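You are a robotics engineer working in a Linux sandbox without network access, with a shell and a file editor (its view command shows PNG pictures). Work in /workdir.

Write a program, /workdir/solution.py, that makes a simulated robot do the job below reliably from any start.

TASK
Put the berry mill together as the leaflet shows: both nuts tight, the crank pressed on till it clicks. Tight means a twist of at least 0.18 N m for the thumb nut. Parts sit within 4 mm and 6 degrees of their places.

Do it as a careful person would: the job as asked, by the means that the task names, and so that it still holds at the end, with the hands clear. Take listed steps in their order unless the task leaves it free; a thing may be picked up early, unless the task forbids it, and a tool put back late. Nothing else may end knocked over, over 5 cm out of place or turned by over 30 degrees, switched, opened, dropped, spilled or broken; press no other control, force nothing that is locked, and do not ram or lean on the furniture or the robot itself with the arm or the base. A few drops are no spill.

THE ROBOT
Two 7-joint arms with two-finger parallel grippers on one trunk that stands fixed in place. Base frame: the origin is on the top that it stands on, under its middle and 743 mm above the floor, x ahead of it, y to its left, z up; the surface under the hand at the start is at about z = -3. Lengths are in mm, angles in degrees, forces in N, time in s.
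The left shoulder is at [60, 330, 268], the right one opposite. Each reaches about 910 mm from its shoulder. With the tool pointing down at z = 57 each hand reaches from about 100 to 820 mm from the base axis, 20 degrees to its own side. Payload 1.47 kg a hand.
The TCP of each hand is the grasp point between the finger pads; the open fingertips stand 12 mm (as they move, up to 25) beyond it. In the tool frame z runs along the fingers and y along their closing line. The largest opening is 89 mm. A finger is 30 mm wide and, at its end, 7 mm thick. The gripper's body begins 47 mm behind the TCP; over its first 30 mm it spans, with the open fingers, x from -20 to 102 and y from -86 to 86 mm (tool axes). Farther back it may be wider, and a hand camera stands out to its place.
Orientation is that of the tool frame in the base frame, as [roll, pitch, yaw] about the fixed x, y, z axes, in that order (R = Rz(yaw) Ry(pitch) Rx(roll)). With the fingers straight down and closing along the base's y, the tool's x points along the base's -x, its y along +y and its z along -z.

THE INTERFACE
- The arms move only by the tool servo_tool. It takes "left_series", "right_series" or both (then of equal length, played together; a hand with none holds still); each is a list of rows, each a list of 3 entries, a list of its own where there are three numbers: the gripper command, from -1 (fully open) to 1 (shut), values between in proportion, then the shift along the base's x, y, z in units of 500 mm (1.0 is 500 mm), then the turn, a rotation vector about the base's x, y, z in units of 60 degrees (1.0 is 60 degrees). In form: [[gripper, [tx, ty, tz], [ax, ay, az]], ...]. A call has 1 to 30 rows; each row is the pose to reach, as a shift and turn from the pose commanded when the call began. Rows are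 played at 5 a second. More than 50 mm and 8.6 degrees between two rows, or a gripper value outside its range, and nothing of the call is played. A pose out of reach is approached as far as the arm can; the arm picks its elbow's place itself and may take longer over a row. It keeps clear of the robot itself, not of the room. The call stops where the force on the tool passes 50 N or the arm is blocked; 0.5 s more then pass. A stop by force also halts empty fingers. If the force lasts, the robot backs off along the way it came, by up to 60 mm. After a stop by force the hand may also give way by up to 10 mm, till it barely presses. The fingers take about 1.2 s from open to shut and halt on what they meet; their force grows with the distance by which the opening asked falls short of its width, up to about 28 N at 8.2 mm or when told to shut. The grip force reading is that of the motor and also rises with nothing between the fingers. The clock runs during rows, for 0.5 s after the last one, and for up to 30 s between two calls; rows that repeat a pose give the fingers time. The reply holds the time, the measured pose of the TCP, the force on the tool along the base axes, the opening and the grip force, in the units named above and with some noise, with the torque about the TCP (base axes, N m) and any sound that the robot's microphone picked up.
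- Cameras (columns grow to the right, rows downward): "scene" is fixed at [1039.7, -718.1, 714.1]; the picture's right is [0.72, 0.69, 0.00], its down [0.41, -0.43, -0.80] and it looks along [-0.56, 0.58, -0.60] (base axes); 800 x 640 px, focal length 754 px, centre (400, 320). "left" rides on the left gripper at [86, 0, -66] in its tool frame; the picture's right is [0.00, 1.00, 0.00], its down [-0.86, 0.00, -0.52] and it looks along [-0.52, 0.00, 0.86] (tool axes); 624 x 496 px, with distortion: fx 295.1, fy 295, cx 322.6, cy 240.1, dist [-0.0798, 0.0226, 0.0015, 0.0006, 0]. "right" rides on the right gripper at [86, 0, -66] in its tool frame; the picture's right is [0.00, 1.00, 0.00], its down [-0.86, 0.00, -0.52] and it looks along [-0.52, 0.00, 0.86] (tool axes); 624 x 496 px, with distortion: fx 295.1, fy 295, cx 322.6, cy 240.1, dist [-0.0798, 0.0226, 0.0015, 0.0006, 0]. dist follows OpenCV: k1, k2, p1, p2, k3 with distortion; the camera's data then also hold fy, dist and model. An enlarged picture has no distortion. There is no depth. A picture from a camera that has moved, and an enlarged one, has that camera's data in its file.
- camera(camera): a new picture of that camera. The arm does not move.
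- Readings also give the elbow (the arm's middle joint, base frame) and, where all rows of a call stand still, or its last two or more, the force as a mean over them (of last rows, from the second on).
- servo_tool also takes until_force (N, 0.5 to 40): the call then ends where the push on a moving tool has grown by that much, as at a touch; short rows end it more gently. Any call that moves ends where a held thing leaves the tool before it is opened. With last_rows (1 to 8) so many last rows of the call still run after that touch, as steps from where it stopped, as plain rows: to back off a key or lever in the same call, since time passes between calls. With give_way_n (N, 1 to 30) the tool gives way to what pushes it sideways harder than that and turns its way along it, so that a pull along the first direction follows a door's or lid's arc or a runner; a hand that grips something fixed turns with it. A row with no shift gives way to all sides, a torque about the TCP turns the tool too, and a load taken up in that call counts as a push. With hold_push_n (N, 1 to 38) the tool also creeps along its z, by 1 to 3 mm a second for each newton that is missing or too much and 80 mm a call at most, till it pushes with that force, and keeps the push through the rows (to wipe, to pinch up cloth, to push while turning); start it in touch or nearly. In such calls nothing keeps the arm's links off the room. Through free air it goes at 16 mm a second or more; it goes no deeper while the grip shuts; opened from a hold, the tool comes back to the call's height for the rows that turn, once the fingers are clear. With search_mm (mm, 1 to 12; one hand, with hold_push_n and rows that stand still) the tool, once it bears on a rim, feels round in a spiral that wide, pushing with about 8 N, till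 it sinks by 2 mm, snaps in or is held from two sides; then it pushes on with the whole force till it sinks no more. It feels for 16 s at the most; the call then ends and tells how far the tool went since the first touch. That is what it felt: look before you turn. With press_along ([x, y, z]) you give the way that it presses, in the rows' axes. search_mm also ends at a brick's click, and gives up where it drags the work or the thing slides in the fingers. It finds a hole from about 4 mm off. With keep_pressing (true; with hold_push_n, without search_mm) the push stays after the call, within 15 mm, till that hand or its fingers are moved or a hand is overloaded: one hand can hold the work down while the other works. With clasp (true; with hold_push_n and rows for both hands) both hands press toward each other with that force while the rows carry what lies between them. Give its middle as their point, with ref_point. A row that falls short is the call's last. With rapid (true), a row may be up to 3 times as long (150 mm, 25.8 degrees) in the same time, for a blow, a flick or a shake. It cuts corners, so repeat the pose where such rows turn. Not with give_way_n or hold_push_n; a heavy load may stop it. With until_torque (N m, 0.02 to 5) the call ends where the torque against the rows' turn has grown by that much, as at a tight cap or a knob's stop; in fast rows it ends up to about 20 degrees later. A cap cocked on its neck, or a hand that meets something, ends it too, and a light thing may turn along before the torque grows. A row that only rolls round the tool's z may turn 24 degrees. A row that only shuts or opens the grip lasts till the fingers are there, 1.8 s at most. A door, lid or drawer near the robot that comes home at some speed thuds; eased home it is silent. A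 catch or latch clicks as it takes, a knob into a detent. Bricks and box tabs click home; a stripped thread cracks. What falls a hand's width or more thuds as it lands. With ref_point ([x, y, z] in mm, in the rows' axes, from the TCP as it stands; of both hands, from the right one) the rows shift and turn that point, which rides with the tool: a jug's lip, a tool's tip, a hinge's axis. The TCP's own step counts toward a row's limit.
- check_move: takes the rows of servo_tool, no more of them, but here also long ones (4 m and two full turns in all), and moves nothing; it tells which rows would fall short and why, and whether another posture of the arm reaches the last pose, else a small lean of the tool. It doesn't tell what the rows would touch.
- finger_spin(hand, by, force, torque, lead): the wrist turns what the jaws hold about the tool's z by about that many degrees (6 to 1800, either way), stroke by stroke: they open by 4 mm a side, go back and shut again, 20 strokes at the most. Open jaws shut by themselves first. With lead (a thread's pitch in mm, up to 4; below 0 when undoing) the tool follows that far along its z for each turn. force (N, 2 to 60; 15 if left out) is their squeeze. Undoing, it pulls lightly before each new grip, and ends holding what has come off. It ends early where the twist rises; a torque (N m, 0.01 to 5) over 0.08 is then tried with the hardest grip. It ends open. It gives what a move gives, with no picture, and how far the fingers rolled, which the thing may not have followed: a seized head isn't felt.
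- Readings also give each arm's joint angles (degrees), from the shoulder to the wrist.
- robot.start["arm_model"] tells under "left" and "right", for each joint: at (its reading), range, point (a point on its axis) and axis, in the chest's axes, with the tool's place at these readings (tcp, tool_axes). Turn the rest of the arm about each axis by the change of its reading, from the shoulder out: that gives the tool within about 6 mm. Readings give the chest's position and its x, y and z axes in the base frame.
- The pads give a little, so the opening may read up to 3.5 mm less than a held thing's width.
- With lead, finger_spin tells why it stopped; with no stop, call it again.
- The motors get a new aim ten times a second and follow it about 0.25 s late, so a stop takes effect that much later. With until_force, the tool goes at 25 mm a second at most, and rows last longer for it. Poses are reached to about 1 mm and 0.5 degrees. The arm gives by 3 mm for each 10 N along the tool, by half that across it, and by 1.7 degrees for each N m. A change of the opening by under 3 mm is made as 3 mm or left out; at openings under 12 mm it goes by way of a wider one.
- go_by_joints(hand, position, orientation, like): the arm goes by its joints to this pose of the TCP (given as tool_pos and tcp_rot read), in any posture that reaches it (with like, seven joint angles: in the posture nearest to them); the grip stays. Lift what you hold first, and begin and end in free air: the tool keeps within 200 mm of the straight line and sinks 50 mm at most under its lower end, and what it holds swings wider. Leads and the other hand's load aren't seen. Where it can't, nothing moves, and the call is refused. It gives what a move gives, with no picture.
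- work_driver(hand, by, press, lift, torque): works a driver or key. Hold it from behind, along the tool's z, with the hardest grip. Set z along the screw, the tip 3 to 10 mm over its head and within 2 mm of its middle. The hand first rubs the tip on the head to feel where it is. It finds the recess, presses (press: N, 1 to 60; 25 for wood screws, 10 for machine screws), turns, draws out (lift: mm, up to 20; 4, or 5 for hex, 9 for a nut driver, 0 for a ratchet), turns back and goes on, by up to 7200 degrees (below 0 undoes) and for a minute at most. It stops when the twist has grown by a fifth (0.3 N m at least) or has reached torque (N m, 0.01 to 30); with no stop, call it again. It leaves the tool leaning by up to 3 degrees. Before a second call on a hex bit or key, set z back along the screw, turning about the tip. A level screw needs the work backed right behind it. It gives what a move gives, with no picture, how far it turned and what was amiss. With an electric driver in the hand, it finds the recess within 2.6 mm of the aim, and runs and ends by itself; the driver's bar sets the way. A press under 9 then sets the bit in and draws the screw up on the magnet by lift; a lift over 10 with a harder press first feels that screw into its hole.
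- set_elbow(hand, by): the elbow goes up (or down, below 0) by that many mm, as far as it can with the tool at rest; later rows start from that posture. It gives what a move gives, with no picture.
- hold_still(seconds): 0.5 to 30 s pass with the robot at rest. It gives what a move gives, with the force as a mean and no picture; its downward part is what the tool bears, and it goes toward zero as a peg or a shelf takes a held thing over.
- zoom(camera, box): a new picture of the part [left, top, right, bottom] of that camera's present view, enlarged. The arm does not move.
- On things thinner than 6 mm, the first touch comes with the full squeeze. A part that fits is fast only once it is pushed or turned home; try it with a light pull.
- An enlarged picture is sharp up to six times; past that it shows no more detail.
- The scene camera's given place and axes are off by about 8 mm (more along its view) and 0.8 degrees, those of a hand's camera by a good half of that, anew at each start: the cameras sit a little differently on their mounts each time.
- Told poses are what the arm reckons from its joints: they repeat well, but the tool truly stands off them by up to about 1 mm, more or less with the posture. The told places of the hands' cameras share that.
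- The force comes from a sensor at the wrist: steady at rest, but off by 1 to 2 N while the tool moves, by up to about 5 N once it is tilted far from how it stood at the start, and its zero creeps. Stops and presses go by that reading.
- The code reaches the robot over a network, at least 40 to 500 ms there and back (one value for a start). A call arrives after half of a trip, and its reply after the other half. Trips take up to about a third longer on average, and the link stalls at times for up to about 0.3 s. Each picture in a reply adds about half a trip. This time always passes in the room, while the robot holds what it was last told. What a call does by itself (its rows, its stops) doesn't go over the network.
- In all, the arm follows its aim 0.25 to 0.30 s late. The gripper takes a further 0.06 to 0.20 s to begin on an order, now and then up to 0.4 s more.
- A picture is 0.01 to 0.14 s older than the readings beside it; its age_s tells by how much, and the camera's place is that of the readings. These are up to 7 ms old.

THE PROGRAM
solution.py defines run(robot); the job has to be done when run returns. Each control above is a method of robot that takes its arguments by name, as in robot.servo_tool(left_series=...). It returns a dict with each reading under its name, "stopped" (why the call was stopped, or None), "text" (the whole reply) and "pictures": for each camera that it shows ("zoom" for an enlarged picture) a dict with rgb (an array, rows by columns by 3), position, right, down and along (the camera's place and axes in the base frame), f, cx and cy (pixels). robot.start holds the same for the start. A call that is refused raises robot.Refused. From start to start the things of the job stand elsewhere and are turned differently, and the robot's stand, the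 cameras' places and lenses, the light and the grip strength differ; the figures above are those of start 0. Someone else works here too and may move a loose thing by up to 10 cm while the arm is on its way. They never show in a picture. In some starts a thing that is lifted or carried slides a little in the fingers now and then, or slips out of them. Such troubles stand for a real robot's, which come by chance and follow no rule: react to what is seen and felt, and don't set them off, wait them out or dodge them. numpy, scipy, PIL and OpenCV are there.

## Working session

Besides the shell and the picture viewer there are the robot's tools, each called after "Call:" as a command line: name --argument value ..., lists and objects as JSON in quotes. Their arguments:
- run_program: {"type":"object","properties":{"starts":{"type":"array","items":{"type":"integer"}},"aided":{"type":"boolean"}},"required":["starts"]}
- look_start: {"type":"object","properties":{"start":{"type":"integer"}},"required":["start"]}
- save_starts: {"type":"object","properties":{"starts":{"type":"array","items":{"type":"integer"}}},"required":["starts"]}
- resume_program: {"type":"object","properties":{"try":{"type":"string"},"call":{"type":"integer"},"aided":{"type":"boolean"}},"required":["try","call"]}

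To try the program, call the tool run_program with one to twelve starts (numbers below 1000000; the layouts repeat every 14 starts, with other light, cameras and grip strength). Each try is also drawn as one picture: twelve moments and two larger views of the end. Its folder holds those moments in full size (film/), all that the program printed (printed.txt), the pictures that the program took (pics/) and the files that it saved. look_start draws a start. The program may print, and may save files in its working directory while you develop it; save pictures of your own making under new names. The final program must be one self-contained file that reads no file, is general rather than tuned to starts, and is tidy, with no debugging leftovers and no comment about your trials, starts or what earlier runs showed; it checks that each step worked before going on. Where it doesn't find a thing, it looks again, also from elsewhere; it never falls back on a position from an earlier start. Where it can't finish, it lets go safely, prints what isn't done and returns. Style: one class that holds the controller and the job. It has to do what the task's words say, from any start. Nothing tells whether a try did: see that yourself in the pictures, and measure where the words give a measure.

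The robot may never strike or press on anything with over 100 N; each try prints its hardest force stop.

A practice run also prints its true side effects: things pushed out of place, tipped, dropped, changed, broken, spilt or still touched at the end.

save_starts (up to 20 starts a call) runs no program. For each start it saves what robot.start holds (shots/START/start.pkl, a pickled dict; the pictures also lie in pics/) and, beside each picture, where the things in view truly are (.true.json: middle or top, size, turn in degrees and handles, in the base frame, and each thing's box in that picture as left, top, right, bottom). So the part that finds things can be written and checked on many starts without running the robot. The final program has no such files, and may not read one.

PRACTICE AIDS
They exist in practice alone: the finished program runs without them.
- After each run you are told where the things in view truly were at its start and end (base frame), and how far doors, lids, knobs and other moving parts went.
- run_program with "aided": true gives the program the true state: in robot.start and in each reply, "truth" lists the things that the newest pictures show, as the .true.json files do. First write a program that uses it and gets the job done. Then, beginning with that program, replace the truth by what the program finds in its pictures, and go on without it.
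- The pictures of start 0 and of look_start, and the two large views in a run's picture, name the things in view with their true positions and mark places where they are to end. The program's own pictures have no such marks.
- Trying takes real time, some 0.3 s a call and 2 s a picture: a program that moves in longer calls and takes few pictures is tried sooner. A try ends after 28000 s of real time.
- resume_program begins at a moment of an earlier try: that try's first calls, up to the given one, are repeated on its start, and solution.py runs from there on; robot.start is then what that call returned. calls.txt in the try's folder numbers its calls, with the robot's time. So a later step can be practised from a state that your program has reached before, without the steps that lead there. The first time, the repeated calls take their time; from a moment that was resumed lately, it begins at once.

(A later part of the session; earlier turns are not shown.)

```bash
cd /workdir && cat src/f_look.py
```

```text
    # ----------------------------------------------------------- looking

    def look(self, camera, target=None, radius=0.0):
        """An undistorted picture; with a target, enlarged to show that far around it."""
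        lens = self.robot.start["pictures"][camera]
        size = np.array(lens["rgb"].shape[1::-1])
        low, high = np.zeros(2), size
        if target is not None:
            local = apply(inverse(self.camera(camera)), target)
            slope = local[:2] / max(local[2], 1)
            spot = slope * (1 - 0.06 * min(slope @ slope, 2)) * lens["f"] + (lens["cx"], lens["cy"])
            half = size * np.clip(lens["f"] * radius / max(local[2], 1) / size[1], 0.1, 0.5)
            low = np.clip(spot - half, 0, size - 2 * half)
            high = low + 2 * half
        picture = self.call("zoom", camera=camera, box=[int(edge) for edge in (*low, *high)])["pictures"]["zoom"]
        robot = np.vstack([self.figure(hand, loaded=False) for hand in HANDS])
        view = make_view(camera, picture, self.mounts[camera], robot)
        if target is None and len(self.tints[camera]) < 7:
            tint = table_tint(view, self.table)
            self.tints[camera] += [] if tint is None else [tint]
        view.table = self.table_colour(camera)
        return view

    def look_at(self, hand, shape, place):
        return self.look(hand, apply(place, shape.middle), 1.2 * shape.radius + 50)

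    def camera(self, hand):
        return self.tool(hand) @ CAMERA_MOUNT @ self.mounts[hand]

    def table_colour(self, camera):
        return np.median(self.tints[camera] or sum(self.tints.values(), []), axis=0)

    def viewpoints(self, hand, target, distance, headings, dips, screens):
        """Free poses from which the hand's camera sees the target past the screens, the easiest first."""
        options = []
        for heading, dip in itertools.product(headings, dips):
            tool = looking_at(target, distance, heading, dip)
            eye = (tool @ CAMERA_MOUNT)[:3, 3]
            if (lowest(tool[None], self.gear(hand))[0] > self.floor
                    and cast(screens, eye, (target - eye)[None])[0][0] > 0.92):
                options.append(Record(chain=tool[None], opening=self.width(hand), cost=abs(dip - dips[0]) / 30))
        options = self.free_ways(hand, options, self.bodies(), 25)
        return sorted(options, key=lambda option: option.cost + self.effort(hand, option.joints[0]))

    def effort(self, hand, joints):
        return np.linalg.norm((joints - self.joints(hand)) * JOINT_WEIGHTS) / 150

    def go_to_see(self, hand, target, distance, headings=range(0, 360, 30), dips=STEEP_DIPS, screens=()):
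        """Brings the hand's camera to bear on the target; tells whether that could be done."""
        for option in self.viewpoints(hand, np.asarray(target, float), distance, headings, dips, screens)[:2]:
            self.make_way_for(hand)
            if self.travel(hand, option.joints[0], needed=False):
                return True
        return False

    def hand_facing(self, shape, place, others):
        """A hand whose camera has a clear, close view of the shape at the place as it stands, or None."""
        for hand in HANDS:
            ray = apply(place, shape.middle) - self.camera(hand)[:3, 3]
            if (np.linalg.norm(ray) < 480 and unit(ray)[2] < -0.7 and unit(ray) @ self.camera(hand)[:3, 2] > 0.75
                    and agreement(self.look_at(hand, shape, place), shape, place, others)[1] > 0.97):
                return hand
        return None

    def go_round(self, target, distance, dips, screens, hand=None):
        """Yields a hand that sees the target, each time from another side; one that is named first stays put."""
        used = []
        for _ in range(3):
            if used or hand is None:
                headings = [each for each in range(0, 360, 30) if all(abs(wrap(each - old)) > 55 for old in used)]
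                hands = sorted(HANDS, key=lambda each: np.linalg.norm(target - shoulder(each)) + 500 * self.parked(each))
                hand = next((each for each in hands for more in (0, 60, 140)
                             if self.go_to_see(each, target, distance + more, headings, dips, screens)), None)
            if hand is None:
                return
            used.append(bearing(target - self.camera(hand)[:3, 3]))
            dips = LOW_DIPS
            yield hand

    def sweep(self, hand, spots):
        """Adds overviews of the table around the spots, given for the right hand."""
        for x, y in spots:
            if self.go_to_see(hand, (x, y * SIDE[hand], self.table), 480):
                self.views.append(self.look(hand))

    # ---------------------------------------------------------- the room

    def find_room(self):
        """Finds the leaflet, and the wall that it stands against; the wrists turn for more views if need be."""
        things = self.bodies()[len(self.room):]
        for hand, angle in (*itertools.product(HANDS, (50, -100)), (None, 0)):
            score, place = find_leaflet(self.views, self.table, fixtures(self.table)[1:] + things)
            if score > 4.2 or self.leaflet:
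                break
            if hand is None:
                raise RuntimeError("the leaflet is not to be seen")
            self.glide(hand, self.aim[hand] @ turn(Z, angle))
            self.views += [self.look(hand), self.look("scene")]
        guesses = [place] if self.leaflet is None else [
            start @ shift(y=back) for start in (place, self.leaflet.place) for back in (0, -35, -70)]
        self.leaflet = max((fit_leaflet(self.views, guess, self.table, things) for guess in guesses),
                           key=lambda fit: fit.support)
        self.room = fixtures(self.table) + [(build(LEAFLET.solids, self.leaflet.scale), self.leaflet.place)]
        self.wall = find_table_end(self.views, self.leaflet.place, self.room[1:])
        taken_up = (apply(inverse(self.wall), self.first_figure[:, :3])[:, 1] + self.first_figure[:, 3]).max()
        self.room.append((build([box((-3000, 3000), (max(taken_up, 10), 900), (-5, 2000), WHITE)]), self.wall))
        self.outline = table_outline(self.views, self.table)
        for hand in HANDS:
            self.choose_rest(hand)

    # ------------------------------------------------------- calibrating

    def study_frame(self, hand):
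        """Enlarged views of the frame from several sides and distances, and in several parts of the picture."""
        frame, studies = self.frame, []
        middle, facing = apply(frame.place, frame.shape.middle), bearing(frame.place[:3, 0])
        stands = [(35, 65, 250, 0), (125, 50, 330, 130), (215, 70, 450, -220), (305, 55, 260, 0)]
        spares = [(80, 70, 450, 200), (260, 70, 260, 0), (170, 60, 300, -100), (350, 60, 400, 150)]
        for number, (side, dip, distance, aside) in enumerate(stands + spares):
            if number >= len(stands) and len(studies) >= len(stands):
                break
            target = middle + apply(turn(Z, facing + side), (0, aside, 0))
            if self.go_to_see(hand, target, distance, facing + side + np.array([0, 20, -20, 45, -45]), (dip, 60, 45)):
                self.views.append(self.look(hand))
                studies.append(self.look(hand, middle, 150))
        return studies

    def sightings(self, studies):
        """For each view that shows the frame well, where its corners lie in the picture."""
        frame, seen = self.frame, []
        for view in studies:
            turns = [spun(frame.shape, frame.place, yaw) for yaw in (-6, -3, 0, 3, 6)]
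            rough = match([view], frame.shape, turns, 40, ())[1]
            ray = apply(rough, frame.shape.middle) - view.place[:3, 3]
            fits = [refine([view], frame.shape, start, (10, 10, 20, 1.5, 1.5, 3), reaches=WIDE_REACHES)
                    for start in [frame.place] + [moved(rough, share * ray) for share in (-0.04, 0, 0.04, 0.08)]]
            place, support = max(fits, key=lambda fit: fit[1])
            if support > 0.62:
                seen.append((view, project(view, apply(inverse(view.place) @ place, frame.shape.corners[::5]))))
        if not all(sum(view.camera == hand for view, _ in seen) >= 2 for hand in HANDS):
            raise RuntimeError("the frame was not seen well enough")
        return seen

    def calibrate(self, studies, post=None):
        """Finds the hand cameras' true mounts, the mill's scale and the table's height from views of the frame
        and, once it has been felt, the height of its posts."""
        seen, start, corners = self.sightings(studies), self.frame.place, build(FRAME.solids).corners[::5]
        spreads = np.r_[30, 30, 10, 5, 0.05, np.tile((5, 5, 7, 0.6, 0.6, 0.6), 2)]

        def mount(numbers, hand):
            return nudge(numbers[5:].reshape(2, 6)[HANDS.index(hand)])

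        def placed(numbers):
            return shift(*start[:2, 3]) @ shift(*numbers[:3]) @ turn(Z, bearing(start[:3, 0]) + numbers[3])

        def misses(numbers):
            scale = USUAL_SCALE + numbers[4]
            points = apply(placed(numbers), corners * scale)
            felt = 0.0 if post is None else numbers[2] + POST_HEIGHT * scale - post
            return np.concatenate([numbers / spreads / 2, np.full(20, 2 * felt)] + [
                (project(view, apply(inverse(view.told @ mount(numbers, view.camera)), points)) - spots).ravel() / 2
                for view, spots in seen])

        numbers = optimize.least_squares(misses, np.zeros(len(spreads)), loss="soft_l1", x_scale=spreads).x
        self.mounts.update({hand: mount(numbers, hand) for hand in HANDS})
        self.table, self.scale = numbers[2], USUAL_SCALE + numbers[4]
        self.frame.place, self.frame.shape = placed(numbers), build(FRAME.solids, self.scale)
        for view in self.views + studies:
            view.place, view.table = view.told @ self.mounts[view.camera], self.table_colour(view.camera)

    def feel_post(self):
        """The height of the frame's posts, by a touch with the shut fingers."""
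        tops = [self.frame.place @ self.sized(shift(x, y, POST_HEIGHT)) for x in (-62, 62) for y in (-43, 43)]
        touches = [top @ facing_down(heading) @ shift(z=-fingertip(0)) for top in tops for heading in range(0, 360, 45)]
        ways = [way for hand in HANDS for way in self.free_ways(hand, [
            Record(chain=np.array([moved(at, 75 * Z), moved(at, 28 * Z)]), opening=0.0, cost=2.0 * self.parked(hand))
            for at in touches], self.bodies())]
        hand = self.begin(cheapest(ways)).hand
        above = self.aim[hand]
        self.way_out[hand] = [above]
        self.glide(hand, moved(above, -45 * Z))
        touched = self.touch(hand, moved(above, -100 * Z), speed=15, force=4)
        height = self.unloaded(hand)[2, 3] - fingertip(0)
        self.withdraw(hand)
        self.set_grip(hand, WIDEST)
        if not touched or abs(height - POST_HEIGHT * self.scale) > 22:
            raise RuntimeError("the frame's post was not where it was seen")
        return height

    # ------------------------------------------------------ finding things

    def add(self, kind, place, seat=None):
        self.things.append(Record(kind=kind, shape=build(kind.solids, self.scale), place=place, seat=seat,
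                                  seats=None, grip=None, hold=None, lost=False, tried=[]))
        return self.things[-1]

    def place_at(self, thing, place):
        """Notes a thing's new place; what sits in the frame goes with it."""
        thing.place, thing.lost = place, False
        for part in self.mill() if thing is self.frame else ():
            part.place, part.lost = place @ self.sized(part.seat), False

    def right_way_round(self, kind, views, place):
        """Some things look nearly the same turned about; their marks tell which way they lie."""
        if not kind.marks:
            return place
        marks, shape = build(kind.marks, self.scale), build(kind.solids, self.scale)
        return max((place, settle(views, shape, place @ turn(Z, 180), (), 3.0).place), key=lambda each: refine(
            views, marks, each, np.full(6, 0.3), [(shape, each)], (3, 2))[1])

    def candidates(self, kind, view, spot, level, faces, masks):
        """Fits of such a thing to the view, near the spot and lying on each of the faces, the best first."""
        shape, fits = build(kind.solids, self.scale), []
        for down, flips in faces:
            score, place = search([view], kind, shape, down, level, spot, masks)
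            if score > 0.25:
                fit = settle([view], shape, place, self.scenery())
                fits.append(Record(rating=fit.rating * score ** 0.3, place=fit.place, flips=flips))
        return by_evidence([view], shape, fits)

    def guesses(self, kind, faces, refuted=()):
        """Places where the overviews show something like a thing of the kind, one for each spot, the best first."""
        shape, others, found = build(kind.solids, self.scale), self.scenery(), []
        level = self.table + shape.middle[2] - shape.corners[:, 2].min()
        for spot in likely_spots(self.views, shape, others, (400, 0, level), 800):
            room = body_gaps(spot[None, None], [0.0], others)[0]
            if (len(found) < 7 and inside(self.outline, spot) > 0 and room > 6
                    and all(np.linalg.norm(spot - each) > 20 for each in refuted)):
                found.append(best_of(fit for view in nearest_views(self.views, spot, others)
                                     for fit in self.candidates(kind, view, spot, self.table, faces, others)))
                found[-1].rating *= min(1, 0.4 + room / 40)
        return [fit.place for fit in sorted(found, key=lambda fit: -fit.rating) if fit.rating > 0]

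    def examine(self, kind, guess, disturbed):
        """Fits such a thing to a close view of a guessed place; to views from two sides if it may lie anyhow."""
        shape, others, views, fits = build(kind.solids, self.scale), self.scenery(), [], []
        middle, level = apply(guess, shape.middle), bottom(shape, guess)
        masks = [body for body in others if not disturbed or body[0].stuff[0] in (shape.stuff[0], ROBOT)]
        for hand in self.go_round(middle, 240 + shape.radius, STEEP_DIPS, others, self.hand_facing(shape, guess, others)):
            views.append(self.look_at(hand, shape, fits[0].place if fits else guess))
            if fits:
                fits = by_evidence(views, shape, [perch(views, shape, fit.place, others) for fit in fits])
                break
            fits = [fit for fit in self.candidates(kind, views[0], middle, level, kind.faces, masks) if fit.rating > 0.12]
            doubt = disturbed or any(fit.flips and fit.evidence > 0.9 * fits[0].evidence for fit in fits)
            if not fits or fits[0].rating > SURE and not doubt:
                break
        best = best_of(fits[:1])
        if best.rating > FAIRLY_SURE:
            best.place = self.right_way_round(kind, views, best.place)
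        return best

    def find(self, kind, last=None, thoroughly=True):
        """The place of a thing of the kind that is not yet known, or that is lost since it was at the last place.
        A thorough search takes new overviews if need be."""
        shape, disturbed = build(kind.solids, self.scale), last is not None
        sweeps = [(hand, [last[:2, 3] * (1, SIDE[hand])]) for hand in sorted(HANDS, key=self.parked) if disturbed]
        sweeps += [(hand, spots) for spots in (OVERVIEWS, FURTHER_OVERVIEWS) for hand in HANDS if thoroughly]
        fits, refuted = [], []
        for hand, spots in [(None, [])] + sweeps:
            self.sweep(hand, spots)
            faces = [face for face in kind.faces if disturbed or hand or not face[1]]
            guesses = self.guesses(kind, faces, refuted)[:3]
            refuted += [apply(guess, shape.middle) for guess in guesses]
            for guess in guesses[:1] + [last] * (disturbed and hand is None) + guesses[1:]:
                fits.append(self.examine(kind, guess, disturbed))
                if fits[-1].rating > SURE:
                    return fits[-1].place
            if hand and best_of(fits).rating > FAIRLY_SURE:
                return best_of(fits).place
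        raise RuntimeError(f"the {kind.name} is not to be seen")

    def find_part(self, kind, thoroughly=True):
        place = self.find(kind, thoroughly=thoroughly)
        for part, offset in IN_CRADLE if kind is FULL_CRADLE else [(kind, np.eye(4))]:
            self.add(part, place @ self.sized(offset))

    def find_again(self, thing):
        """Looks for a thing that is not where it was believed to be."""
        last = thing.place
        if thing.seats and np.linalg.norm((last - self.frame.place)[:2, 3]) < 110:
            self.check_seat(thing)
            if not thing.lost:
                return
        sought = thing.kind
        if thing is self.frame:
            sought = kind("frame", [Record(corners=apply(part.seat, each.corners), stuff=each.stuff, smooth=each.smooth)
                                    for part in self.mill() for each in part.kind.solids])
            for part in self.mill():
                part.lost = True
        self.views = [self.look(camera) for camera in CAMERAS]
        place = self.find(sought, last)
        if thing is self.frame and apart(place, last)[1] > 90:
            place = place @ turn(Z, 180)
        self.place_at(thing, place)

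    def look_around(self):
        self.views = [self.look(camera) for camera in CAMERAS[::-1]]
        self.find_room()
        for hand in HANDS[::-1]:
            self.sweep(hand, OVERVIEWS)
        self.find_room()

    def survey(self):
        """Finds the room, the frame and the loose parts, and calibrates the cameras on the way."""
        self.persist(self.look_around, attempts=2)
        self.floor = 150.0
        self.frame = self.add(FRAME, np.eye(4), seat=np.eye(4))
        self.persist(self.measure_mill, attempts=4)
        self.find_room()
        missing = [HOPPER, PAN, FULL_CRADLE, CRANK, CAP, CAP, NUT, NUT]
        for kind in list(missing):
            with contextlib.suppress(*self.mishaps):
                self.find_part(kind, thoroughly=False)
                missing.remove(kind)
        for kind in missing:
            self.persist(self.find_part, kind, attempts=2)
        self.views, self.floor = [], self.table + 105

    def measure_mill(self):
        """Finds the frame and takes from it the mill's scale, the table's height and the cameras' mounts."""
        self.frame.lost, self.frame.seat = True, None
        try:
            guesses = self.guesses(FRAME, FRAME.faces)
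            if not guesses:
                raise RuntimeError("the frame is not to be seen")
            self.frame.place, self.frame.lost = guesses[0], False
            studies = [view for hand in sorted(HANDS, key=self.parked) for view in self.study_frame(hand)]
            self.calibrate(studies)
            self.frame.place = self.right_way_round(FRAME, studies, self.frame.place)
            self.calibrate(studies, self.feel_post())
        except RuntimeError:
            self.views = [self.look("scene")]
            for hand in HANDS:
                self.sweep(hand, OVERVIEWS + FURTHER_OVERVIEWS)
            raise
        finally:
            self.frame.lost, self.frame.seat = False, np.eye(4)

    # --------------------------------------------------- keeping track

    def sight(self, hand, thing, spread):
        """Puts a thing's place right by a close view, unless it is hidden; breaks off if it is not there."""
        view, others = self.look_at(hand, thing.shape, thing.place), self.scenery(thing)
        shown = agreement(view, thing.shape, thing.place, others)[1]
        fit = track([view], thing.shape, thing.place, others, spread)
        if shown > 0.2 and fit.rating < STILL_THERE:
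            self.miss(thing, "is not where it was")
        if shown > 0.2 or shown > 0.08 and fit.rating > SURE:
            self.place_at(thing, fit.place)

    def check_neighbours(self, hand):
        """Breaks off if a loose thing in view has left its place."""
        view = self.look(hand)
        for thing in self.loose():
            if thing is not self.load[hand]:
                suits, shown = agreement(view, thing.shape, thing.place, self.scenery(thing))
                if shown > 0.8 and suits < 0.25:
                    self.miss(thing, "has been moved")

    def check_hold(self, hand):
        """Sees how the part lies in the fingers now; breaks off if it is gone."""
        thing, tool = self.load[hand], self.tool(hand)
        view, others = self.look_at(hand, thing.shape, thing.place), self.scenery(thing)
        pads = tool @ shift(z=fingertip(self.width(hand)) - 8)
        fits = [refine([view], thing.shape, pads @ slip @ inverse(pads) @ thing.place, (3, 0.6, 3, 0.7, 4, 0.7),
                       others, WIDE_REACHES[1:], pads) for slip in SLIPS]
        place, support = max(fits, key=lambda fit: fit[1] + 0.1 * (fit is fits[0]) - sum(apart(fit[0], thing.place)) / 150)
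        if support * suitability([view], thing.shape, place, others) < STILL_THERE:
            self.feel_hold(hand)
            raise RuntimeError(f"the {thing.kind.name} lies askew in the fingers")
        thing.place, thing.hold = place, inverse(tool) @ place

    def note_seated(self, thing):
        thing.seat = inverse(self.frame.place) @ thing.place
        thing.seat[:3, 3] /= self.scale

    def check_seat(self, thing, hand=None):
        """Tells whether a part sits in a seat that it was meant for, and notes where it is or that it is lost."""
        frame, kind, shape, views = self.frame, thing.kind, thing.shape, []
        thing.seat, thing.lost = None, True
        meant = frame.place @ self.sized(thing.seats[len(thing.seats) // 2])
        outward = unit(np.subtract(*kind.way[-2:])) * kind.play[:3]
        for camera in self.go_round(apply(meant, kind.grips[0].tips * self.scale), 230, LOW_DIPS, self.scenery(), hand):
            views.append(self.look_at(camera, shape, meant))
            fit = track(views, frame.shape, frame.place, self.scenery(frame), 2.0)
            if fit.rating > SURE:
                self.place_at(frame, fit.place)
            others = self.scenery(thing)
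            goal = max((frame.place @ self.sized(seat) for seat in thing.seats), key=lambda goal: sum(
                np.prod(agreement(view, shape, goal, others)) for view in views))
            snug = [refine(views, shape, goal @ pose(share * outward), kind.play, others, WIDE_REACHES[2:], goal)
                    for share in (0, 0.4, 0.8)]
            free = [refine(views, shape, moved(goal, lift * Z), (4, 4, 4, 5, 5, 5), others, WIDE_REACHES)
                    for lift in (0, 10, 20)]
            place, support = max(snug + [(place, support - 0.1) for place, support in free], key=lambda fit: fit[1])
            thing.lost = support * suitability(views, shape, place, others) < STILL_THERE
            if not thing.lost:
                thing.place = place
                if (abs(gap(np.eye(4), inverse(goal) @ place)) < np.maximum(kind.play, 3)).all():
                    self.note_seated(thing)
                    return True
        return False
```

```bash
cd /workdir && cat src/h_handle.py
```

```text
    # ---------------------------------------------------------- planning
    # A way is a chain of tool poses with an opening and a cost; a way that works also has a hand and postures.

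    def sized(self, p):
        """A pose given in the parts' nominal sizes, at this mill's scale."""
        return pose(p[:3, 3] * self.scale, p[:3, :3])

    def hold_of(self, grip, twin=0):
        """The tool's pose in the part's frame for a grip."""
        back = fingertip(grip.width * self.scale) * grip.rotation[:, 2]
        return turn(Z, twin) @ pose(grip.tips * self.scale - back, grip.rotation)

    def grip_in_use(self, thing):
        """The grip as the part now lies in the fingers."""
        tips = inverse(thing.hold) @ shift(z=fingertip(thing.grip.width * self.scale))
        return Record(rotation=tips[:3, :3], tips=tips[:3, 3] / self.scale, width=thing.grip.width, cost=0.0)

    def spread(self, grip, play):
        return min(grip.width * self.scale + play, WIDEST)

    def hand_gaps(self, chains, opening, bodies, enough=10.0):
        """The room that the gripper has to spare along each chain."""
        balls = hand_balls(opening)
        gaps = body_gaps(carried(chains.reshape(-1, 4, 4), balls), 1.1 * balls[:, 3] - 0.35, bodies, enough)
        return gaps.reshape(len(chains), -1).min(1)

    def free_ways(self, hand, ways, bodies, least=0.5, partner=None):
        """Those of the ways that the hand can follow with `least` room to spare, the cheapest first."""
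        clear = []
        for opening in {way.opening for way in ways}:
            some = [way for way in ways if way.opening == opening]
            chains = np.array([way.chain for way in some])
            stretch = np.linalg.norm(chains[..., :3, 3] - WRIST * chains[..., :3, 2] - shoulder(hand), axis=2).max(1)
            near = np.flatnonzero((stretch < FULL_STRETCH) & (chains[..., 2, 2].max(1) < 0.3))
            for i, room in zip(near, self.hand_gaps(chains[near], opening, bodies, least + 8) if len(near) else ()):
                if room > least:
                    lean, cramp = 1 + chains[i, :, 2, 2].max(), np.clip(150 - chains[i, :, 0, 3].min(), 0, 120)
                    some[i].cost += (least + 8 - room) / 16 + 2.5 * lean + cramp / 40
                    for barred in self.out_of_reach[hand]:
                        unlike = np.linalg.norm((chains[i] - barred) * (60, 60, 60, 1), axis=(1, 2)).min()
                        some[i].cost += max(4 - unlike / 15, 0)
                    clear.append(some[i])
        if not clear:
            return []
        costs, postures = self.postures(hand, np.array([way.chain for way in clear]), bodies, partner)
        for way, cost, joints in zip(clear, costs, postures):
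            way.cost, way.joints, way.hand = way.cost + cost, joints, hand
        return cheapest(way for way in clear if np.isfinite(way.cost))

    def ways_to_take(self, hand, thing, place, grips, without=(), after=()):
        """Ways to the thing at a place and off with it: as the hand came, or out of the frame as the part went in."""
        kind, ways = thing.kind, []
        corners = apply(inverse(self.frame.place) @ place, thing.shape.corners) / self.scale
        in_frame = (np.abs(corners[:, :2]) < (97, 72)).all(1).any()
        exits = np.subtract(kind.way[-2::-1], kind.way[-1]) @ self.frame.place[:3, :3].T
        for grip, twin in itertools.product(grips, kind.twins):
            at = place @ self.hold_of(grip, twin)
            cost = grip.cost + 0.7 * thing.tried.count(grip) + 0.3 * self.parked(hand)
            for play, back, extra in ((26, 120, 0.0), (12, 120, 0.7), (12, 80, 2.0)):
                start = moved(at @ shift(z=-back), back * max(0.8 + at[2, 2], 0) * Z)
                chain = [start, at @ shift(z=-60), at @ shift(z=-25), at] + [at @ move for move in after]
                chain += [moved(at, offset) for offset in exits] if in_frame else [moved(at, 20 * Z), start]
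                ways.append(Record(thing=thing, grip=grip, chain=np.array(chain),
                                   opening=self.spread(grip, play), cost=cost + extra))
        return self.free_ways(hand, ways, self.bodies(thing, *without) + [(thing.shape, place)])

    def ways_to_put(self, hand, kind, grips, paths, bodies, after=(), least=0.5):
        """Ways to lead a part along one of the paths, each with its `places`, and to let go of it there."""
        ways = []
        for grip, twin in itertools.product(grips, kind.twins):
            hold = self.hold_of(grip, twin)
            for path in paths:
                chain = path.places @ hold
                chain = np.concatenate([chain, chain[-1] @ np.array([*after, shift(z=-60)])])
                ways.append(Record(path=path, grip=grip, twin=twin, chain=chain, opening=self.spread(grip, 5),
                                   cost=path.cost))
        return self.free_ways(hand, ways, bodies, least)

    def ways_to_fit(self, thing, seats, mill, around, hands=HANDS, grips=None):
        """Ways to set the part into one of the seats; `mill` and `around` are bodies, the frame the first."""
        kind, points, paths = thing.kind, skin(thing.shape), []
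        for seat in seats:
            places = np.array([mill[0][1] @ self.sized(shift(*offset) @ seat) for offset in kind.way])
            if body_gaps(carried(places, points), np.zeros(len(points)), around[1:]).min() > 4:
                paths.append(Record(seat=seat, places=places, cost=apart(seat, np.eye(4))[1] / 60))
        return cheapest(way for hand in hands for way in self.ways_to_put(
            hand, kind, grips or kind.grips, paths, mill + around, kind.after, -1.5 if grips else 0.5))

    def ways_to_fit_now(self, thing, seats, without=(), **choice):
        return self.ways_to_fit(thing, seats, solid(self.mill()), self.bodies(thing, *self.mill(), *without), **choice)

    def ways_to_fetch(self, thing, place, puts):
        """Ways to take the thing at a place with a hand and a grip that suit one of the ways to put it."""
        ways = []
        for hand in HANDS:
            costs = {put.grip: put.cost for put in puts[::-1] if put.hand == hand}
            for way in self.ways_to_take(hand, thing, place, costs):
                way.cost += costs[way.grip]
                ways.append(way)
        return cheapest(ways)

    def flips(self, thing):
        """How often the thing has to be turned over before it lies as it should."""
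        return min(thing.kind.faces, key=lambda face: min(
            (thing.place @ turn(Z, twin))[2, :3] @ face[0] for twin in thing.kind.twins))[1]

    def free_spots(self, thing):
        """Spots on the table with room for the thing, out of the work's way; near and roomy ones first."""
        spots = plan_grid((400, 0, self.table + 12), 9, 45.0)
        spots = spots[[inside(self.outline, spot) > thing.shape.radius + 30 for spot in spots]]
        gaps = body_gaps(spots[:, None], [thing.shape.radius], self.bodies(thing)[1:], 70.0)
        wanted = (gaps > 18) & (body_gaps(spots[:, None], [thing.shape.radius], self.keep_clear) > 0)
        costs = (np.linalg.norm(spots - thing.place[:3, 3], axis=1) / 300 - gaps / 35
                 + np.linalg.norm(spots - (400, 0, 0), axis=1) / 200)
        return spots[wanted][np.argsort(costs[wanted])]

    def ways_to_pinch(self, thing, place):
        return cheapest(way for hand in HANDS for way in self.ways_to_take(hand, thing, place, thing.kind.pinches))

    def ways_to_lay(self, thing, takes, down):
        """Yields ways to lay the thing on its side `down` with one of the takes' grips, each with its `take`."""
        kind, bodies = thing.kind, self.bodies(thing)
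        takes = {(take.hand, take.grip): take for take in takes[::-1]}
        handy = sorted(takes.values(), key=lambda take: take.cost - 4 * max(
            self.hold_of(take.grip, twin)[:3, 2] @ down for twin in kind.twins))
        for spot in self.free_spots(thing)[:45]:
            goals = [resting(thing.shape, down, yaw, spot, self.table)
                     for yaw in np.arange(0, 360 / len(kind.twins) if abs(down[2]) == 1 else 360, 30)]
            paths = [Record(goal=goal, places=np.array([moved(goal, lift * Z) for lift in (110, 50, 3)]), cost=0.0)
                     for goal in goals]
            ways = [way for hand in HANDS for way in self.ways_to_put(
                hand, kind, [take.grip for take in handy if take.hand == hand][:12], paths, bodies)]
            for way in ways:
                way.take = takes[way.hand, way.grip]
                way.cost += way.take.cost
            yield from cheapest({way.path: way for way in cheapest(ways)[::-1]}.values())

    def way_to_lay(self, thing, takes, puts=None, most_flips=2):
        """A way to lay the thing on the table with one of the takes' grips, or None.
        With puts, it has to lie so that it can be turned over further, or picked up for one of them."""
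        def leads_on(place, flips):
            if flips:
                return self.way_to_lay(thing, self.ways_to_pinch(thing, place), None, flips - 1)
            return any(fetch.cost < 9 for fetch in self.ways_to_fetch(thing, place, puts))

        for down, flips in sorted(thing.kind.faces, key=lambda face: face[1]):
            ways = self.ways_to_lay(thing, takes, down) if flips <= most_flips else ()
            for way in itertools.islice(ways, 20 if flips else None):
                if not puts or leads_on(way.path.goal, flips):
                    return way
        return None

    def ways_to_press(self, site, bodies, hub=84.0):
        """Ways for one hand's shut fingers to the crank's hub, each with a `brace` for the other hand opposite."""
        def ways(hand, x, partner):
            side, found = np.sign(x), []
            for lean, tilt in itertools.product((*FAN, 60, -60), (0, 20, 40)):
                at = (site @ self.sized(shift(x, -21, 99.6)) @ turn(X, lean) @ shift(14 * side)
                      @ facing_down(90 + 90 * side, tilt) @ shift(15, 0, (2 if tilt else 9) - fingertip(0)))
                found.append(Record(chain=np.array([at @ shift(z=-90), at]), opening=0.0, cost=tilt / 40))
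            return self.free_ways(hand, found, bodies, partner=partner)

        pushes = []
        for hand in HANDS:
            for push in ways(hand, hub + 27, column(other(hand)))[:3]:
                for brace in ways(other(hand), -80, self.figure(hand, push.joints[-1]))[:1]:
                    push.brace, push.cost = brace, max(push.cost, brace.cost)
                    pushes.append(push)
        return cheapest(pushes)

    # ----------------------------------------------- taking and putting

    def follow(self, way, slack):
        """Shifts a way onto its thing as that is seen now; breaks off if it has moved too far for that."""
        before = way.thing.place
        self.sight(way.hand, way.thing, slack)
        if max(apart(before, way.thing.place)) > 2 * slack:
            raise RuntimeError(f"the {way.thing.kind.name} has been moved")
        way.chain = way.thing.place @ inverse(before) @ way.chain

    def reach_for(self, way):
        """From the start of a way, closes the fingers on its thing."""
        hand, thing = way.hand, way.thing
        self.check_neighbours(hand)
        self.follow(way, 7.0)
        self.way_out[hand] = [way.chain[0]]
        self.glide(hand, way.chain[1])
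        self.follow(way, 3.0)
        self.way_out[hand] = [way.chain[1], way.chain[0]]
        stopped = self.glide(hand, way.chain[3], until_force=8)
        if stopped or apart(self.tool(hand), way.chain[3])[0] > 4:
            self.out_of_reach[hand].append(way.chain[3])
            thing.lost = stopped not in (None, FALLS_SHORT)
            raise RuntimeError(f"the open fingers do not get round the {thing.kind.name}")
        self.follow(way, 2.5)
        self.set_grip(hand, 0)
        thing.tried.append(way.grip)
        if not -4.5 < self.width(hand) - way.grip.width * self.scale < 2.5:
            self.set_grip(hand, way.opening)
            self.miss(thing, "is not between the fingers as it should be")

    def take(self, ways):
        """Picks up a part by one of the ways; returns the hand."""
        way = self.begin(ways)
        hand, thing = way.hand, way.thing
        self.reach_for(way)
        thing.grip, thing.hold = way.grip, inverse(self.hold_of(way.grip))
        self.load[hand], self.way_out[hand] = thing, list(way.chain[4:])
        if self.glide(hand, way.chain[4], until_force=9) not in (None, FALLS_SHORT):
            self.release(hand)
            if thing.kind is NUT and thing.seats:
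                self.note_seated(thing)
            raise RuntimeError(f"the {thing.kind.name} is stuck")
        self.withdraw(hand)
        self.check_hold(hand)
        return hand

    def release(self, hand):
        """Opens the fingers as far as there is room and draws them off the part."""
        thing, chain = self.load[hand], np.array([[self.aim[hand], self.aim[hand] @ shift(z=-25)]])
        roomy = [play for play in (16, 10) if self.hand_gaps(chain, self.spread(thing.grip, play), self.bodies()) > 1]
        self.load[hand], self.way_out[hand] = None, [self.aim[hand] @ shift(z=-60)]
        self.set_grip(hand, self.spread(thing.grip, max(roomy, default=5)))
        self.withdraw(hand)

    def lay(self, way):
        """Sets the held part on the table."""
        hand, thing = self.begin([way]).hand, self.load[way.hand]
        goal = way.path.goal @ turn(Z, way.twin)
        at = goal @ inverse(thing.hold)
        self.way_out[hand] = [way.chain[0]]
        self.glide(hand, moved(at, 60 * Z))
        if not self.touch(hand, moved(at, 8 * Z), force=4):
            self.touch(hand, moved(at, -5 * Z), speed=12)
        self.release(hand)
        thing.place = goal
        self.sight(hand, thing, 6.0)

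    def set_down(self, hand):
        """Frees a hand of what it holds."""
        thing = self.load[hand]
        self.feel_hold(hand)
        way = self.way_to_lay(thing, [Record(hand=hand, grip=self.grip_in_use(thing), cost=0.0),
                                      Record(hand=hand, grip=thing.grip, cost=5.0)])
        if way is None:
            raise RuntimeError(f"there is no place to set the {thing.kind.name} down")
        self.lay(way)

    def lower(self, hand):
        """Where no better way is left: lowers what the hand holds till it rests on something, and lets go."""
        if self.load[hand]:
            self.touch(hand, moved(self.aim[hand], (self.table - self.aim[hand][2, 3]) * Z), force=4)
            self.release(hand)

    def relay(self, thing, puts=None):
        """Lays a loose thing in a better place or on a better side; tells whether there is a way to do that."""
        flips, takes = self.flips(thing), self.ways_to_pinch(thing, thing.place)
        for most_flips in range(max(flips - 1, 0), flips + 1):
            way = puts and self.way_to_lay(thing, takes, puts, most_flips) or self.way_to_lay(thing, takes, None, most_flips)
            if way:
                self.take([way.take])
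                self.lay(way)
                return True
        return False
```

```bash
cd /workdir && cat src/i_job.py src/z_run.py
```

```text
    # ------------------------------------------------ a site for the frame

    def strain(self, site, limit):
        """The cost of the hardest step with the frame at the site; inf if that is over the limit."""
        around = self.room + solid(thing for thing in self.things if thing.kind in dict(IN_CRADLE))
        parts = [next(thing for thing in self.things if thing.kind is kind) for kind, _ in STEPS]
        mill = [(self.frame.shape, site)] + [
            (part.shape, site @ self.sized(seats[len(seats) // 2])) for part, (_, seats) in zip(parts, STEPS)]
        hardest = 0.0
        for step in (0, *range(len(STEPS), 0, -1)):
            ways = (self.ways_to_press(site, mill + around) if step == len(STEPS)
                    else self.ways_to_fit(parts[step], STEPS[step][1], mill[:step + 1], around))
            if not ways or ways[0].cost > limit:
                return np.inf
            hardest = max(hardest, ways[0].cost)
        return hardest

    def sweep_of(self, site):
        """The frame's base at places along its way to the site."""
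        base = build([box((-100, 100), (-75, 75), (0, 120), BROWN)], self.scale)
        return [(base, blend(self.frame.place, site, share)) for share in np.linspace(1, 0, 7, endpoint=False)]

    def in_the_way(self, things, bodies, room):
        return [thing for thing in things for points in [apply(thing.place, skin(thing.shape))]
                if body_gaps(points[None], np.zeros(len(points)), bodies)[0] < room]

    def choose_site(self):
        """A place to which the frame is easily drawn and where the work is easily done, or None."""
        start, space = self.frame.place, build(WORK_SPACE, self.scale)
        fixed = self.room[1:] + solid(thing for thing in self.things if thing.kind is CRADLE)
        rim = skin(build([box((-100, 100), (-75, 75), (4, 5), BROWN)], self.scale))
        room = min(body_gaps(apply(start, rim)[None], np.zeros(len(rim)), fixed)[0] - 1, 15)
        sites = []
        for offset, yaw in itertools.product(plan_grid((0, 0, 0), 7, 50.0), range(-180, 180, 20)):
            site = moved(start @ turn(Z, yaw), offset)
            if 250 < site[0, 3] < 750 and abs(site[1, 3]) < 400 and inside(self.outline, site[:3, 3]) > 150:
                swept = self.sweep_of(site)
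                if body_gaps(carried(np.array([p for _, p in swept]), rim), np.zeros(len(rim)), fixed).min() > room:
                    sites.append((np.linalg.norm(offset) / 150 + abs(yaw) / 60, swept + [(space, site)]))
        best, least, spare = None, np.inf, 40
        for effort, swept in sorted(sites, key=lambda pair: pair[0]):
            site, effort = swept[-1][1], effort + 0.5 * len(self.in_the_way(self.loose(), swept, 8))
            if spare and least - effort > 1.5:
                total = effort + self.strain(site, min(least - effort, HARDEST - 1))
                spare -= best is not None
                if total < least:
                    best, least = site, total
            elif not spare:
                break
        return best

    def drag(self, site):
        """Draws the frame, which is too heavy to lift, toward the site by one of its walls."""
        frame, ways = self.frame, []
        distance, angle = apart(frame.place, site)
        for share, hand in itertools.product((1.0, 0.5), HANDS):
            goal = blend(frame.place, site, share * min(1, 200 / (distance + 1), 60 / (angle + 1)))
            beyond = goal @ turn(Z, np.clip(gap(frame.place, goal)[5], -8, 8))
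            places = [blend(frame.place, goal, part) for part in (0, 0.25, 0.5, 0.75)] + [beyond, goal]
            options = []
            for grip in FRAME.grips:
                hold = self.hold_of(grip)
                at = frame.place @ hold
                chain = [moved(at @ shift(z=-60), 50 * Z), at @ shift(z=-60), at @ shift(z=-25), at]
                chain += [moved(place @ hold, 4 * Z) for place in places] + [goal @ hold, goal @ hold @ shift(z=-70)]
                options.append(Record(thing=frame, grip=grip, goal=goal, chain=np.array(chain),
                                      opening=self.spread(grip, 26), cost=6 * (1 - share)))
            ways += self.free_ways(hand, options, self.bodies(frame))
        way = self.begin(cheapest(ways))
        self.reach_for(way)
        if not self.glide(way.hand, *way.chain[4:7], speed=70, wait=0):
            self.glide(way.hand, *way.chain[7:-1], speed=70)
        self.set_grip(way.hand, way.opening)
        self.way_out[way.hand] = [self.aim[way.hand] @ shift(z=-70)]
        self.place_at(frame, self.tool(way.hand) @ inverse(self.hold_of(way.grip)))
        self.withdraw(way.hand)
        self.find_again(frame)

    def place_frame(self):
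        """Sees to it that the frame stands where the hands can do every step."""
        site, space = None, build(WORK_SPACE, self.scale)
        for _ in range(10):
            if self.strain(self.frame.place, HARDEST) <= HARDEST:
                self.keep_clear = [(space, self.frame.place)]
                return
            if site is None or max(apart(site, self.frame.place)) < 6:
                site = self.choose_site()
            if site is None:
                break
            self.keep_clear = self.sweep_of(site) + [(space, site)]
            for thing in self.in_the_way(self.loose(), self.keep_clear[:-1], 14):
                if thing.kind not in dict(IN_CRADLE):
                    self.relay(thing, self.ways_to_fit(thing, thing.kind.seats, [(self.frame.shape, site)], self.room))
            self.drag(site)
        raise RuntimeError("the frame cannot be brought to a place where it can be worked on")

    # ---------------------------------------------------------- the steps

    def fetch(self, kind, seats):
        """Picks up a part of the kind so that it can be fitted, moving it or others first if need be."""
        parts = [thing for thing in self.loose() if thing.kind is kind]
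        for _ in range(5):
            puts = self.ways_to_fit_now(parts[0], seats, parts)
            ways = cheapest(way for part in parts for way in self.ways_to_fetch(part, part.place, puts))
            if ways:
                return self.take(ways)
            if not (puts and any(self.relay(part, puts) for part in sorted(parts, key=self.flips))):
                self.make_room(parts[0], None if puts else seats)
        raise RuntimeError(f"the {kind.name} cannot be picked up for fitting")

    def make_room(self, part, seats):
        """Moves away a loose thing that keeps the hands from the seats or, without seats, from the part."""
        def opens(without):
            if seats:
                return self.ways_to_fit_now(part, seats, without)
            return any(self.ways_to_take(hand, part, part.place, part.kind.pinches, without) for hand in HANDS)

        spot = (self.frame if seats else part).place[:3, 3]
        others = sorted((thing for thing in self.loose() if thing is not part),
                        key=lambda thing: np.linalg.norm(thing.place[:3, 3] - spot))
        singly = (thing for thing in others if opens([thing]))
        jointly = (thing for count, thing in enumerate(others, 1) if opens(others[:count]))
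        if not any(self.relay(thing) for thing in itertools.chain(singly, jointly)):
            raise RuntimeError(f"the hands cannot get at the {part.kind.name} or its seat")

    def insert(self, hand, seats):
        """Leads the held part into one of the seats, by sight and at the last by touch."""
        thing, kind = self.load[hand], self.load[hand].kind
        way = self.begin(way for grip in (self.grip_in_use(thing), thing.grip)
                         for way in self.ways_to_fit_now(thing, seats, hands=[hand], grips=[grip]))

        def sighted():
            self.sight(hand, self.frame, 3.0)
            self.check_hold(hand)
            return np.array([self.frame.place @ self.sized(shift(*offset) @ way.path.seat) @ turn(Z, way.twin)
                             @ inverse(thing.hold) for offset in kind.way])

        chain = sighted()
        for aside in (0, 0, 0) if kind.search else (0, -1.5, 1.5, -3, 3):
            self.way_out[hand] = [chain[0]]
            self.glide(hand, chain[1], speed=70)
            chain = sighted() @ shift(x=aside)
            for step in range(1, len(chain) - 1):
                if self.touch(hand, chain[step], force=4):
                    break
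                self.way_out[hand].insert(0, chain[step])
            else:
                if self.feel_in(hand, chain[-1], unit((chain[-1] - chain[-2])[:3, 3])):
                    return
            self.withdraw(hand)
        raise RuntimeError(f"the {kind.name} does not go into its seat")

    def feel_in(self, hand, goal, inward):
        """The last of a part's way, groping about if it stands on the seat's rim; tells whether it went in."""
        kind = self.load[hand].kind
        for push in (0, kind.search) if kind.search else (0,):
            self.touch(hand, moved(goal, kind.feel * inward), speed=12)
            if push:
                self.glide(hand, self.aim[hand], wait=3, hold_push_n=push, search_mm=4, press_along=inward.tolist())
            if (goal - self.unloaded(hand))[:3, 3] @ inward < 3 and (kind is not NUT or self.start_thread(hand)):
                if kind is PAN:
                    self.touch(hand, moved(self.aim[hand], -10 * Z - 3 * inward), speed=8)
                    self.touch(hand, moved(self.aim[hand], 0.5 * Z + 5 * inward), speed=5)
                return True
        return False

    def start_thread(self, hand):
        """Gives the held nut half a turn on its stud; tells whether it then withstands a light pull."""
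        start = self.aim[hand]
        self.glide(hand, start @ turn(Z, STROKE), speed=200, hold_push_n=3)
        self.glide(hand, self.aim[hand])
        if self.touch(hand, moved(self.aim[hand], 5 * Z), speed=8):
            return True
        self.glide(hand, moved(start, 5 * Z), speed=200)
        return False

    def put_in(self, kind, seats):
        """Sets a part of the kind into one of the seats; returns that part."""
        hand = self.fetch(kind, seats)
        part, self.load[hand].seats = self.load[hand], seats
        self.insert(hand, seats)
        self.release(hand)
        if kind is NUT:
            self.note_seated(part)
        elif not self.check_seat(part, hand):
            raise RuntimeError(f"the {kind.name} is not in its seat")
        return part

    def tighten(self, nut):
        """Turns a nut down its stud, stroke by stroke, till it is tight on its cap."""
        way = self.begin(cheapest(way for hand in HANDS for way in self.ways_to_take(
            hand, nut, nut.place, NUT.grips, after=NUT.after)))
        self.reach_for(way)
        hand, start = way.hand, self.aim[way.hand]
        for _ in range(22):
            reply = self.call("finger_spin", hand=hand, by=STROKE, force=15, torque=NUT_TORQUE, lead=1.0)
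            self.aim[hand], self.opening[hand] = self.tool(hand), self.width(hand)
            self.way_out[hand] = [self.aim[hand] @ shift(z=-60)]
            if "torque asked for" in (reply["stopped"] or ""):
                break
            start = pose((start[:3, 3] + self.aim[hand][:3, 3]) / 2, start[:3, :3])
            start[2, 3] = self.aim[hand][2, 3] - 0.2
            self.glide(hand, start @ turn(Z, STROKE / 2), start, speed=230)
        else:
            self.miss(nut, "does not get tight")
        self.withdraw(hand)
        self.check_seat(nut, hand)
        self.note_seated(nut)
        if nut.lost or nut.seat[2, 3] > nut.seats[0][2, 3] + 4:
            raise RuntimeError("the nut is not down on its cap")

    def fit(self, kind, seats):
        """Does what is left of one of the leaflet's steps."""
        part = next((part for part in self.mill() if part.seats is seats), None) or self.put_in(kind, seats)
        if kind is NUT:
            self.tighten(part)

    def begin_press(self, pushes):
        """Brings both hands to the start of one of the pushes, in whichever order that works; returns that push."""
        for push in pushes[:3]:
            for first, second in itertools.permutations((push.brace, push)):
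                with contextlib.suppress(RuntimeError):
                    self.begin([first])
                    self.begin([second], alone=False)
                    return push
        raise RuntimeError("the hands find no free way to press the crank on")

    def press_crank(self):
        """Presses the crank on till it clicks, while the other hand holds the frame from the far side."""
        crank = next(part for part in self.things if part.kind is CRANK)
        push = self.begin_press(self.ways_to_press(self.frame.place, self.bodies(), crank.seat[0, 3]))
        brace, axis = push.brace, self.frame.place[:3, 0]
        self.heard.clear()
        for way, toward in ((brace, axis), (push, -axis)):
            self.way_out[way.hand] = [way.chain[1], way.chain[0]]
            self.glide(way.hand, way.chain[1] @ shift(z=-45))
            if self.touch(way.hand, way.chain[1], force=5):
                raise RuntimeError("the fingers do not get beside the mill")
            if not self.touch(way.hand, moved(way.chain[1], (24 + crank.kind.play[0]) * toward), speed=10):
                raise RuntimeError("the fingers do not meet the mill")
        for force in (8, 14, 20, 26, 32, 38, 38):
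            if not self.clicked():
                self.glide(push.hand, self.aim[push.hand], wait=5, hold_push_n=force, press_along=(-axis).tolist())
        self.glide(push.hand, push.chain[1], speed=40)
        self.aim[push.hand] = self.unloaded(push.hand)
        self.withdraw(push.hand)
        self.withdraw(brace.hand)
        if not self.clicked():
            raise RuntimeError("the crank has not clicked")

    def clicked(self):
        return any(word in sound for sound in self.heard for word in ("snap", "click"))

    # ------------------------------------------------------ the whole job

    def free_hands(self):
        for hand in HANDS:
            self.withdraw(hand)
            if self.load[hand]:
                self.set_down(hand)

    def persist(self, step, *arguments, attempts=10):
        """Does a step; after a mishap, frees the hands, finds what was lost and tries again."""
        for _ in range(attempts):
            try:
                self.free_hands()
                for thing in self.things:
                    if thing.lost:
                        self.find_again(thing)
                return step(*arguments)
            except self.mishaps as mishap:
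                print(f"Trouble: {mishap}.")
        raise RuntimeError("a step keeps failing")

    def stand_clear(self):
        """Lets go of everything, safely, and folds the arms away."""
        for hand in HANDS:
            with contextlib.suppress(*self.mishaps):
                self.free_hands()
            with contextlib.suppress(*self.mishaps):
                self.lower(hand)
        for hand in [*self.rest] * 2:
            with contextlib.suppress(*self.mishaps):
                self.make_way_for(other(hand))

    def build_mill(self):
        to_do = [f"fitting the {kind.name}" for kind, _ in STEPS] + ["pressing the crank on"]
        try:
            self.survey()
            self.persist(self.place_frame, attempts=5)
            for kind, seats in STEPS:
                self.persist(self.fit, kind, seats)
                to_do.pop(0)
            self.persist(self.press_crank, attempts=4)
            to_do.pop(0)
        except self.mishaps as trouble:
            print(f"Giving up: {trouble}.")
        finally:
            self.stand_clear()
            print("Not done: " + ", ".join(to_do) + "." if to_do else "The mill is put together.")


def run(robot):
    MillBuilder(robot).build_mill()
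```

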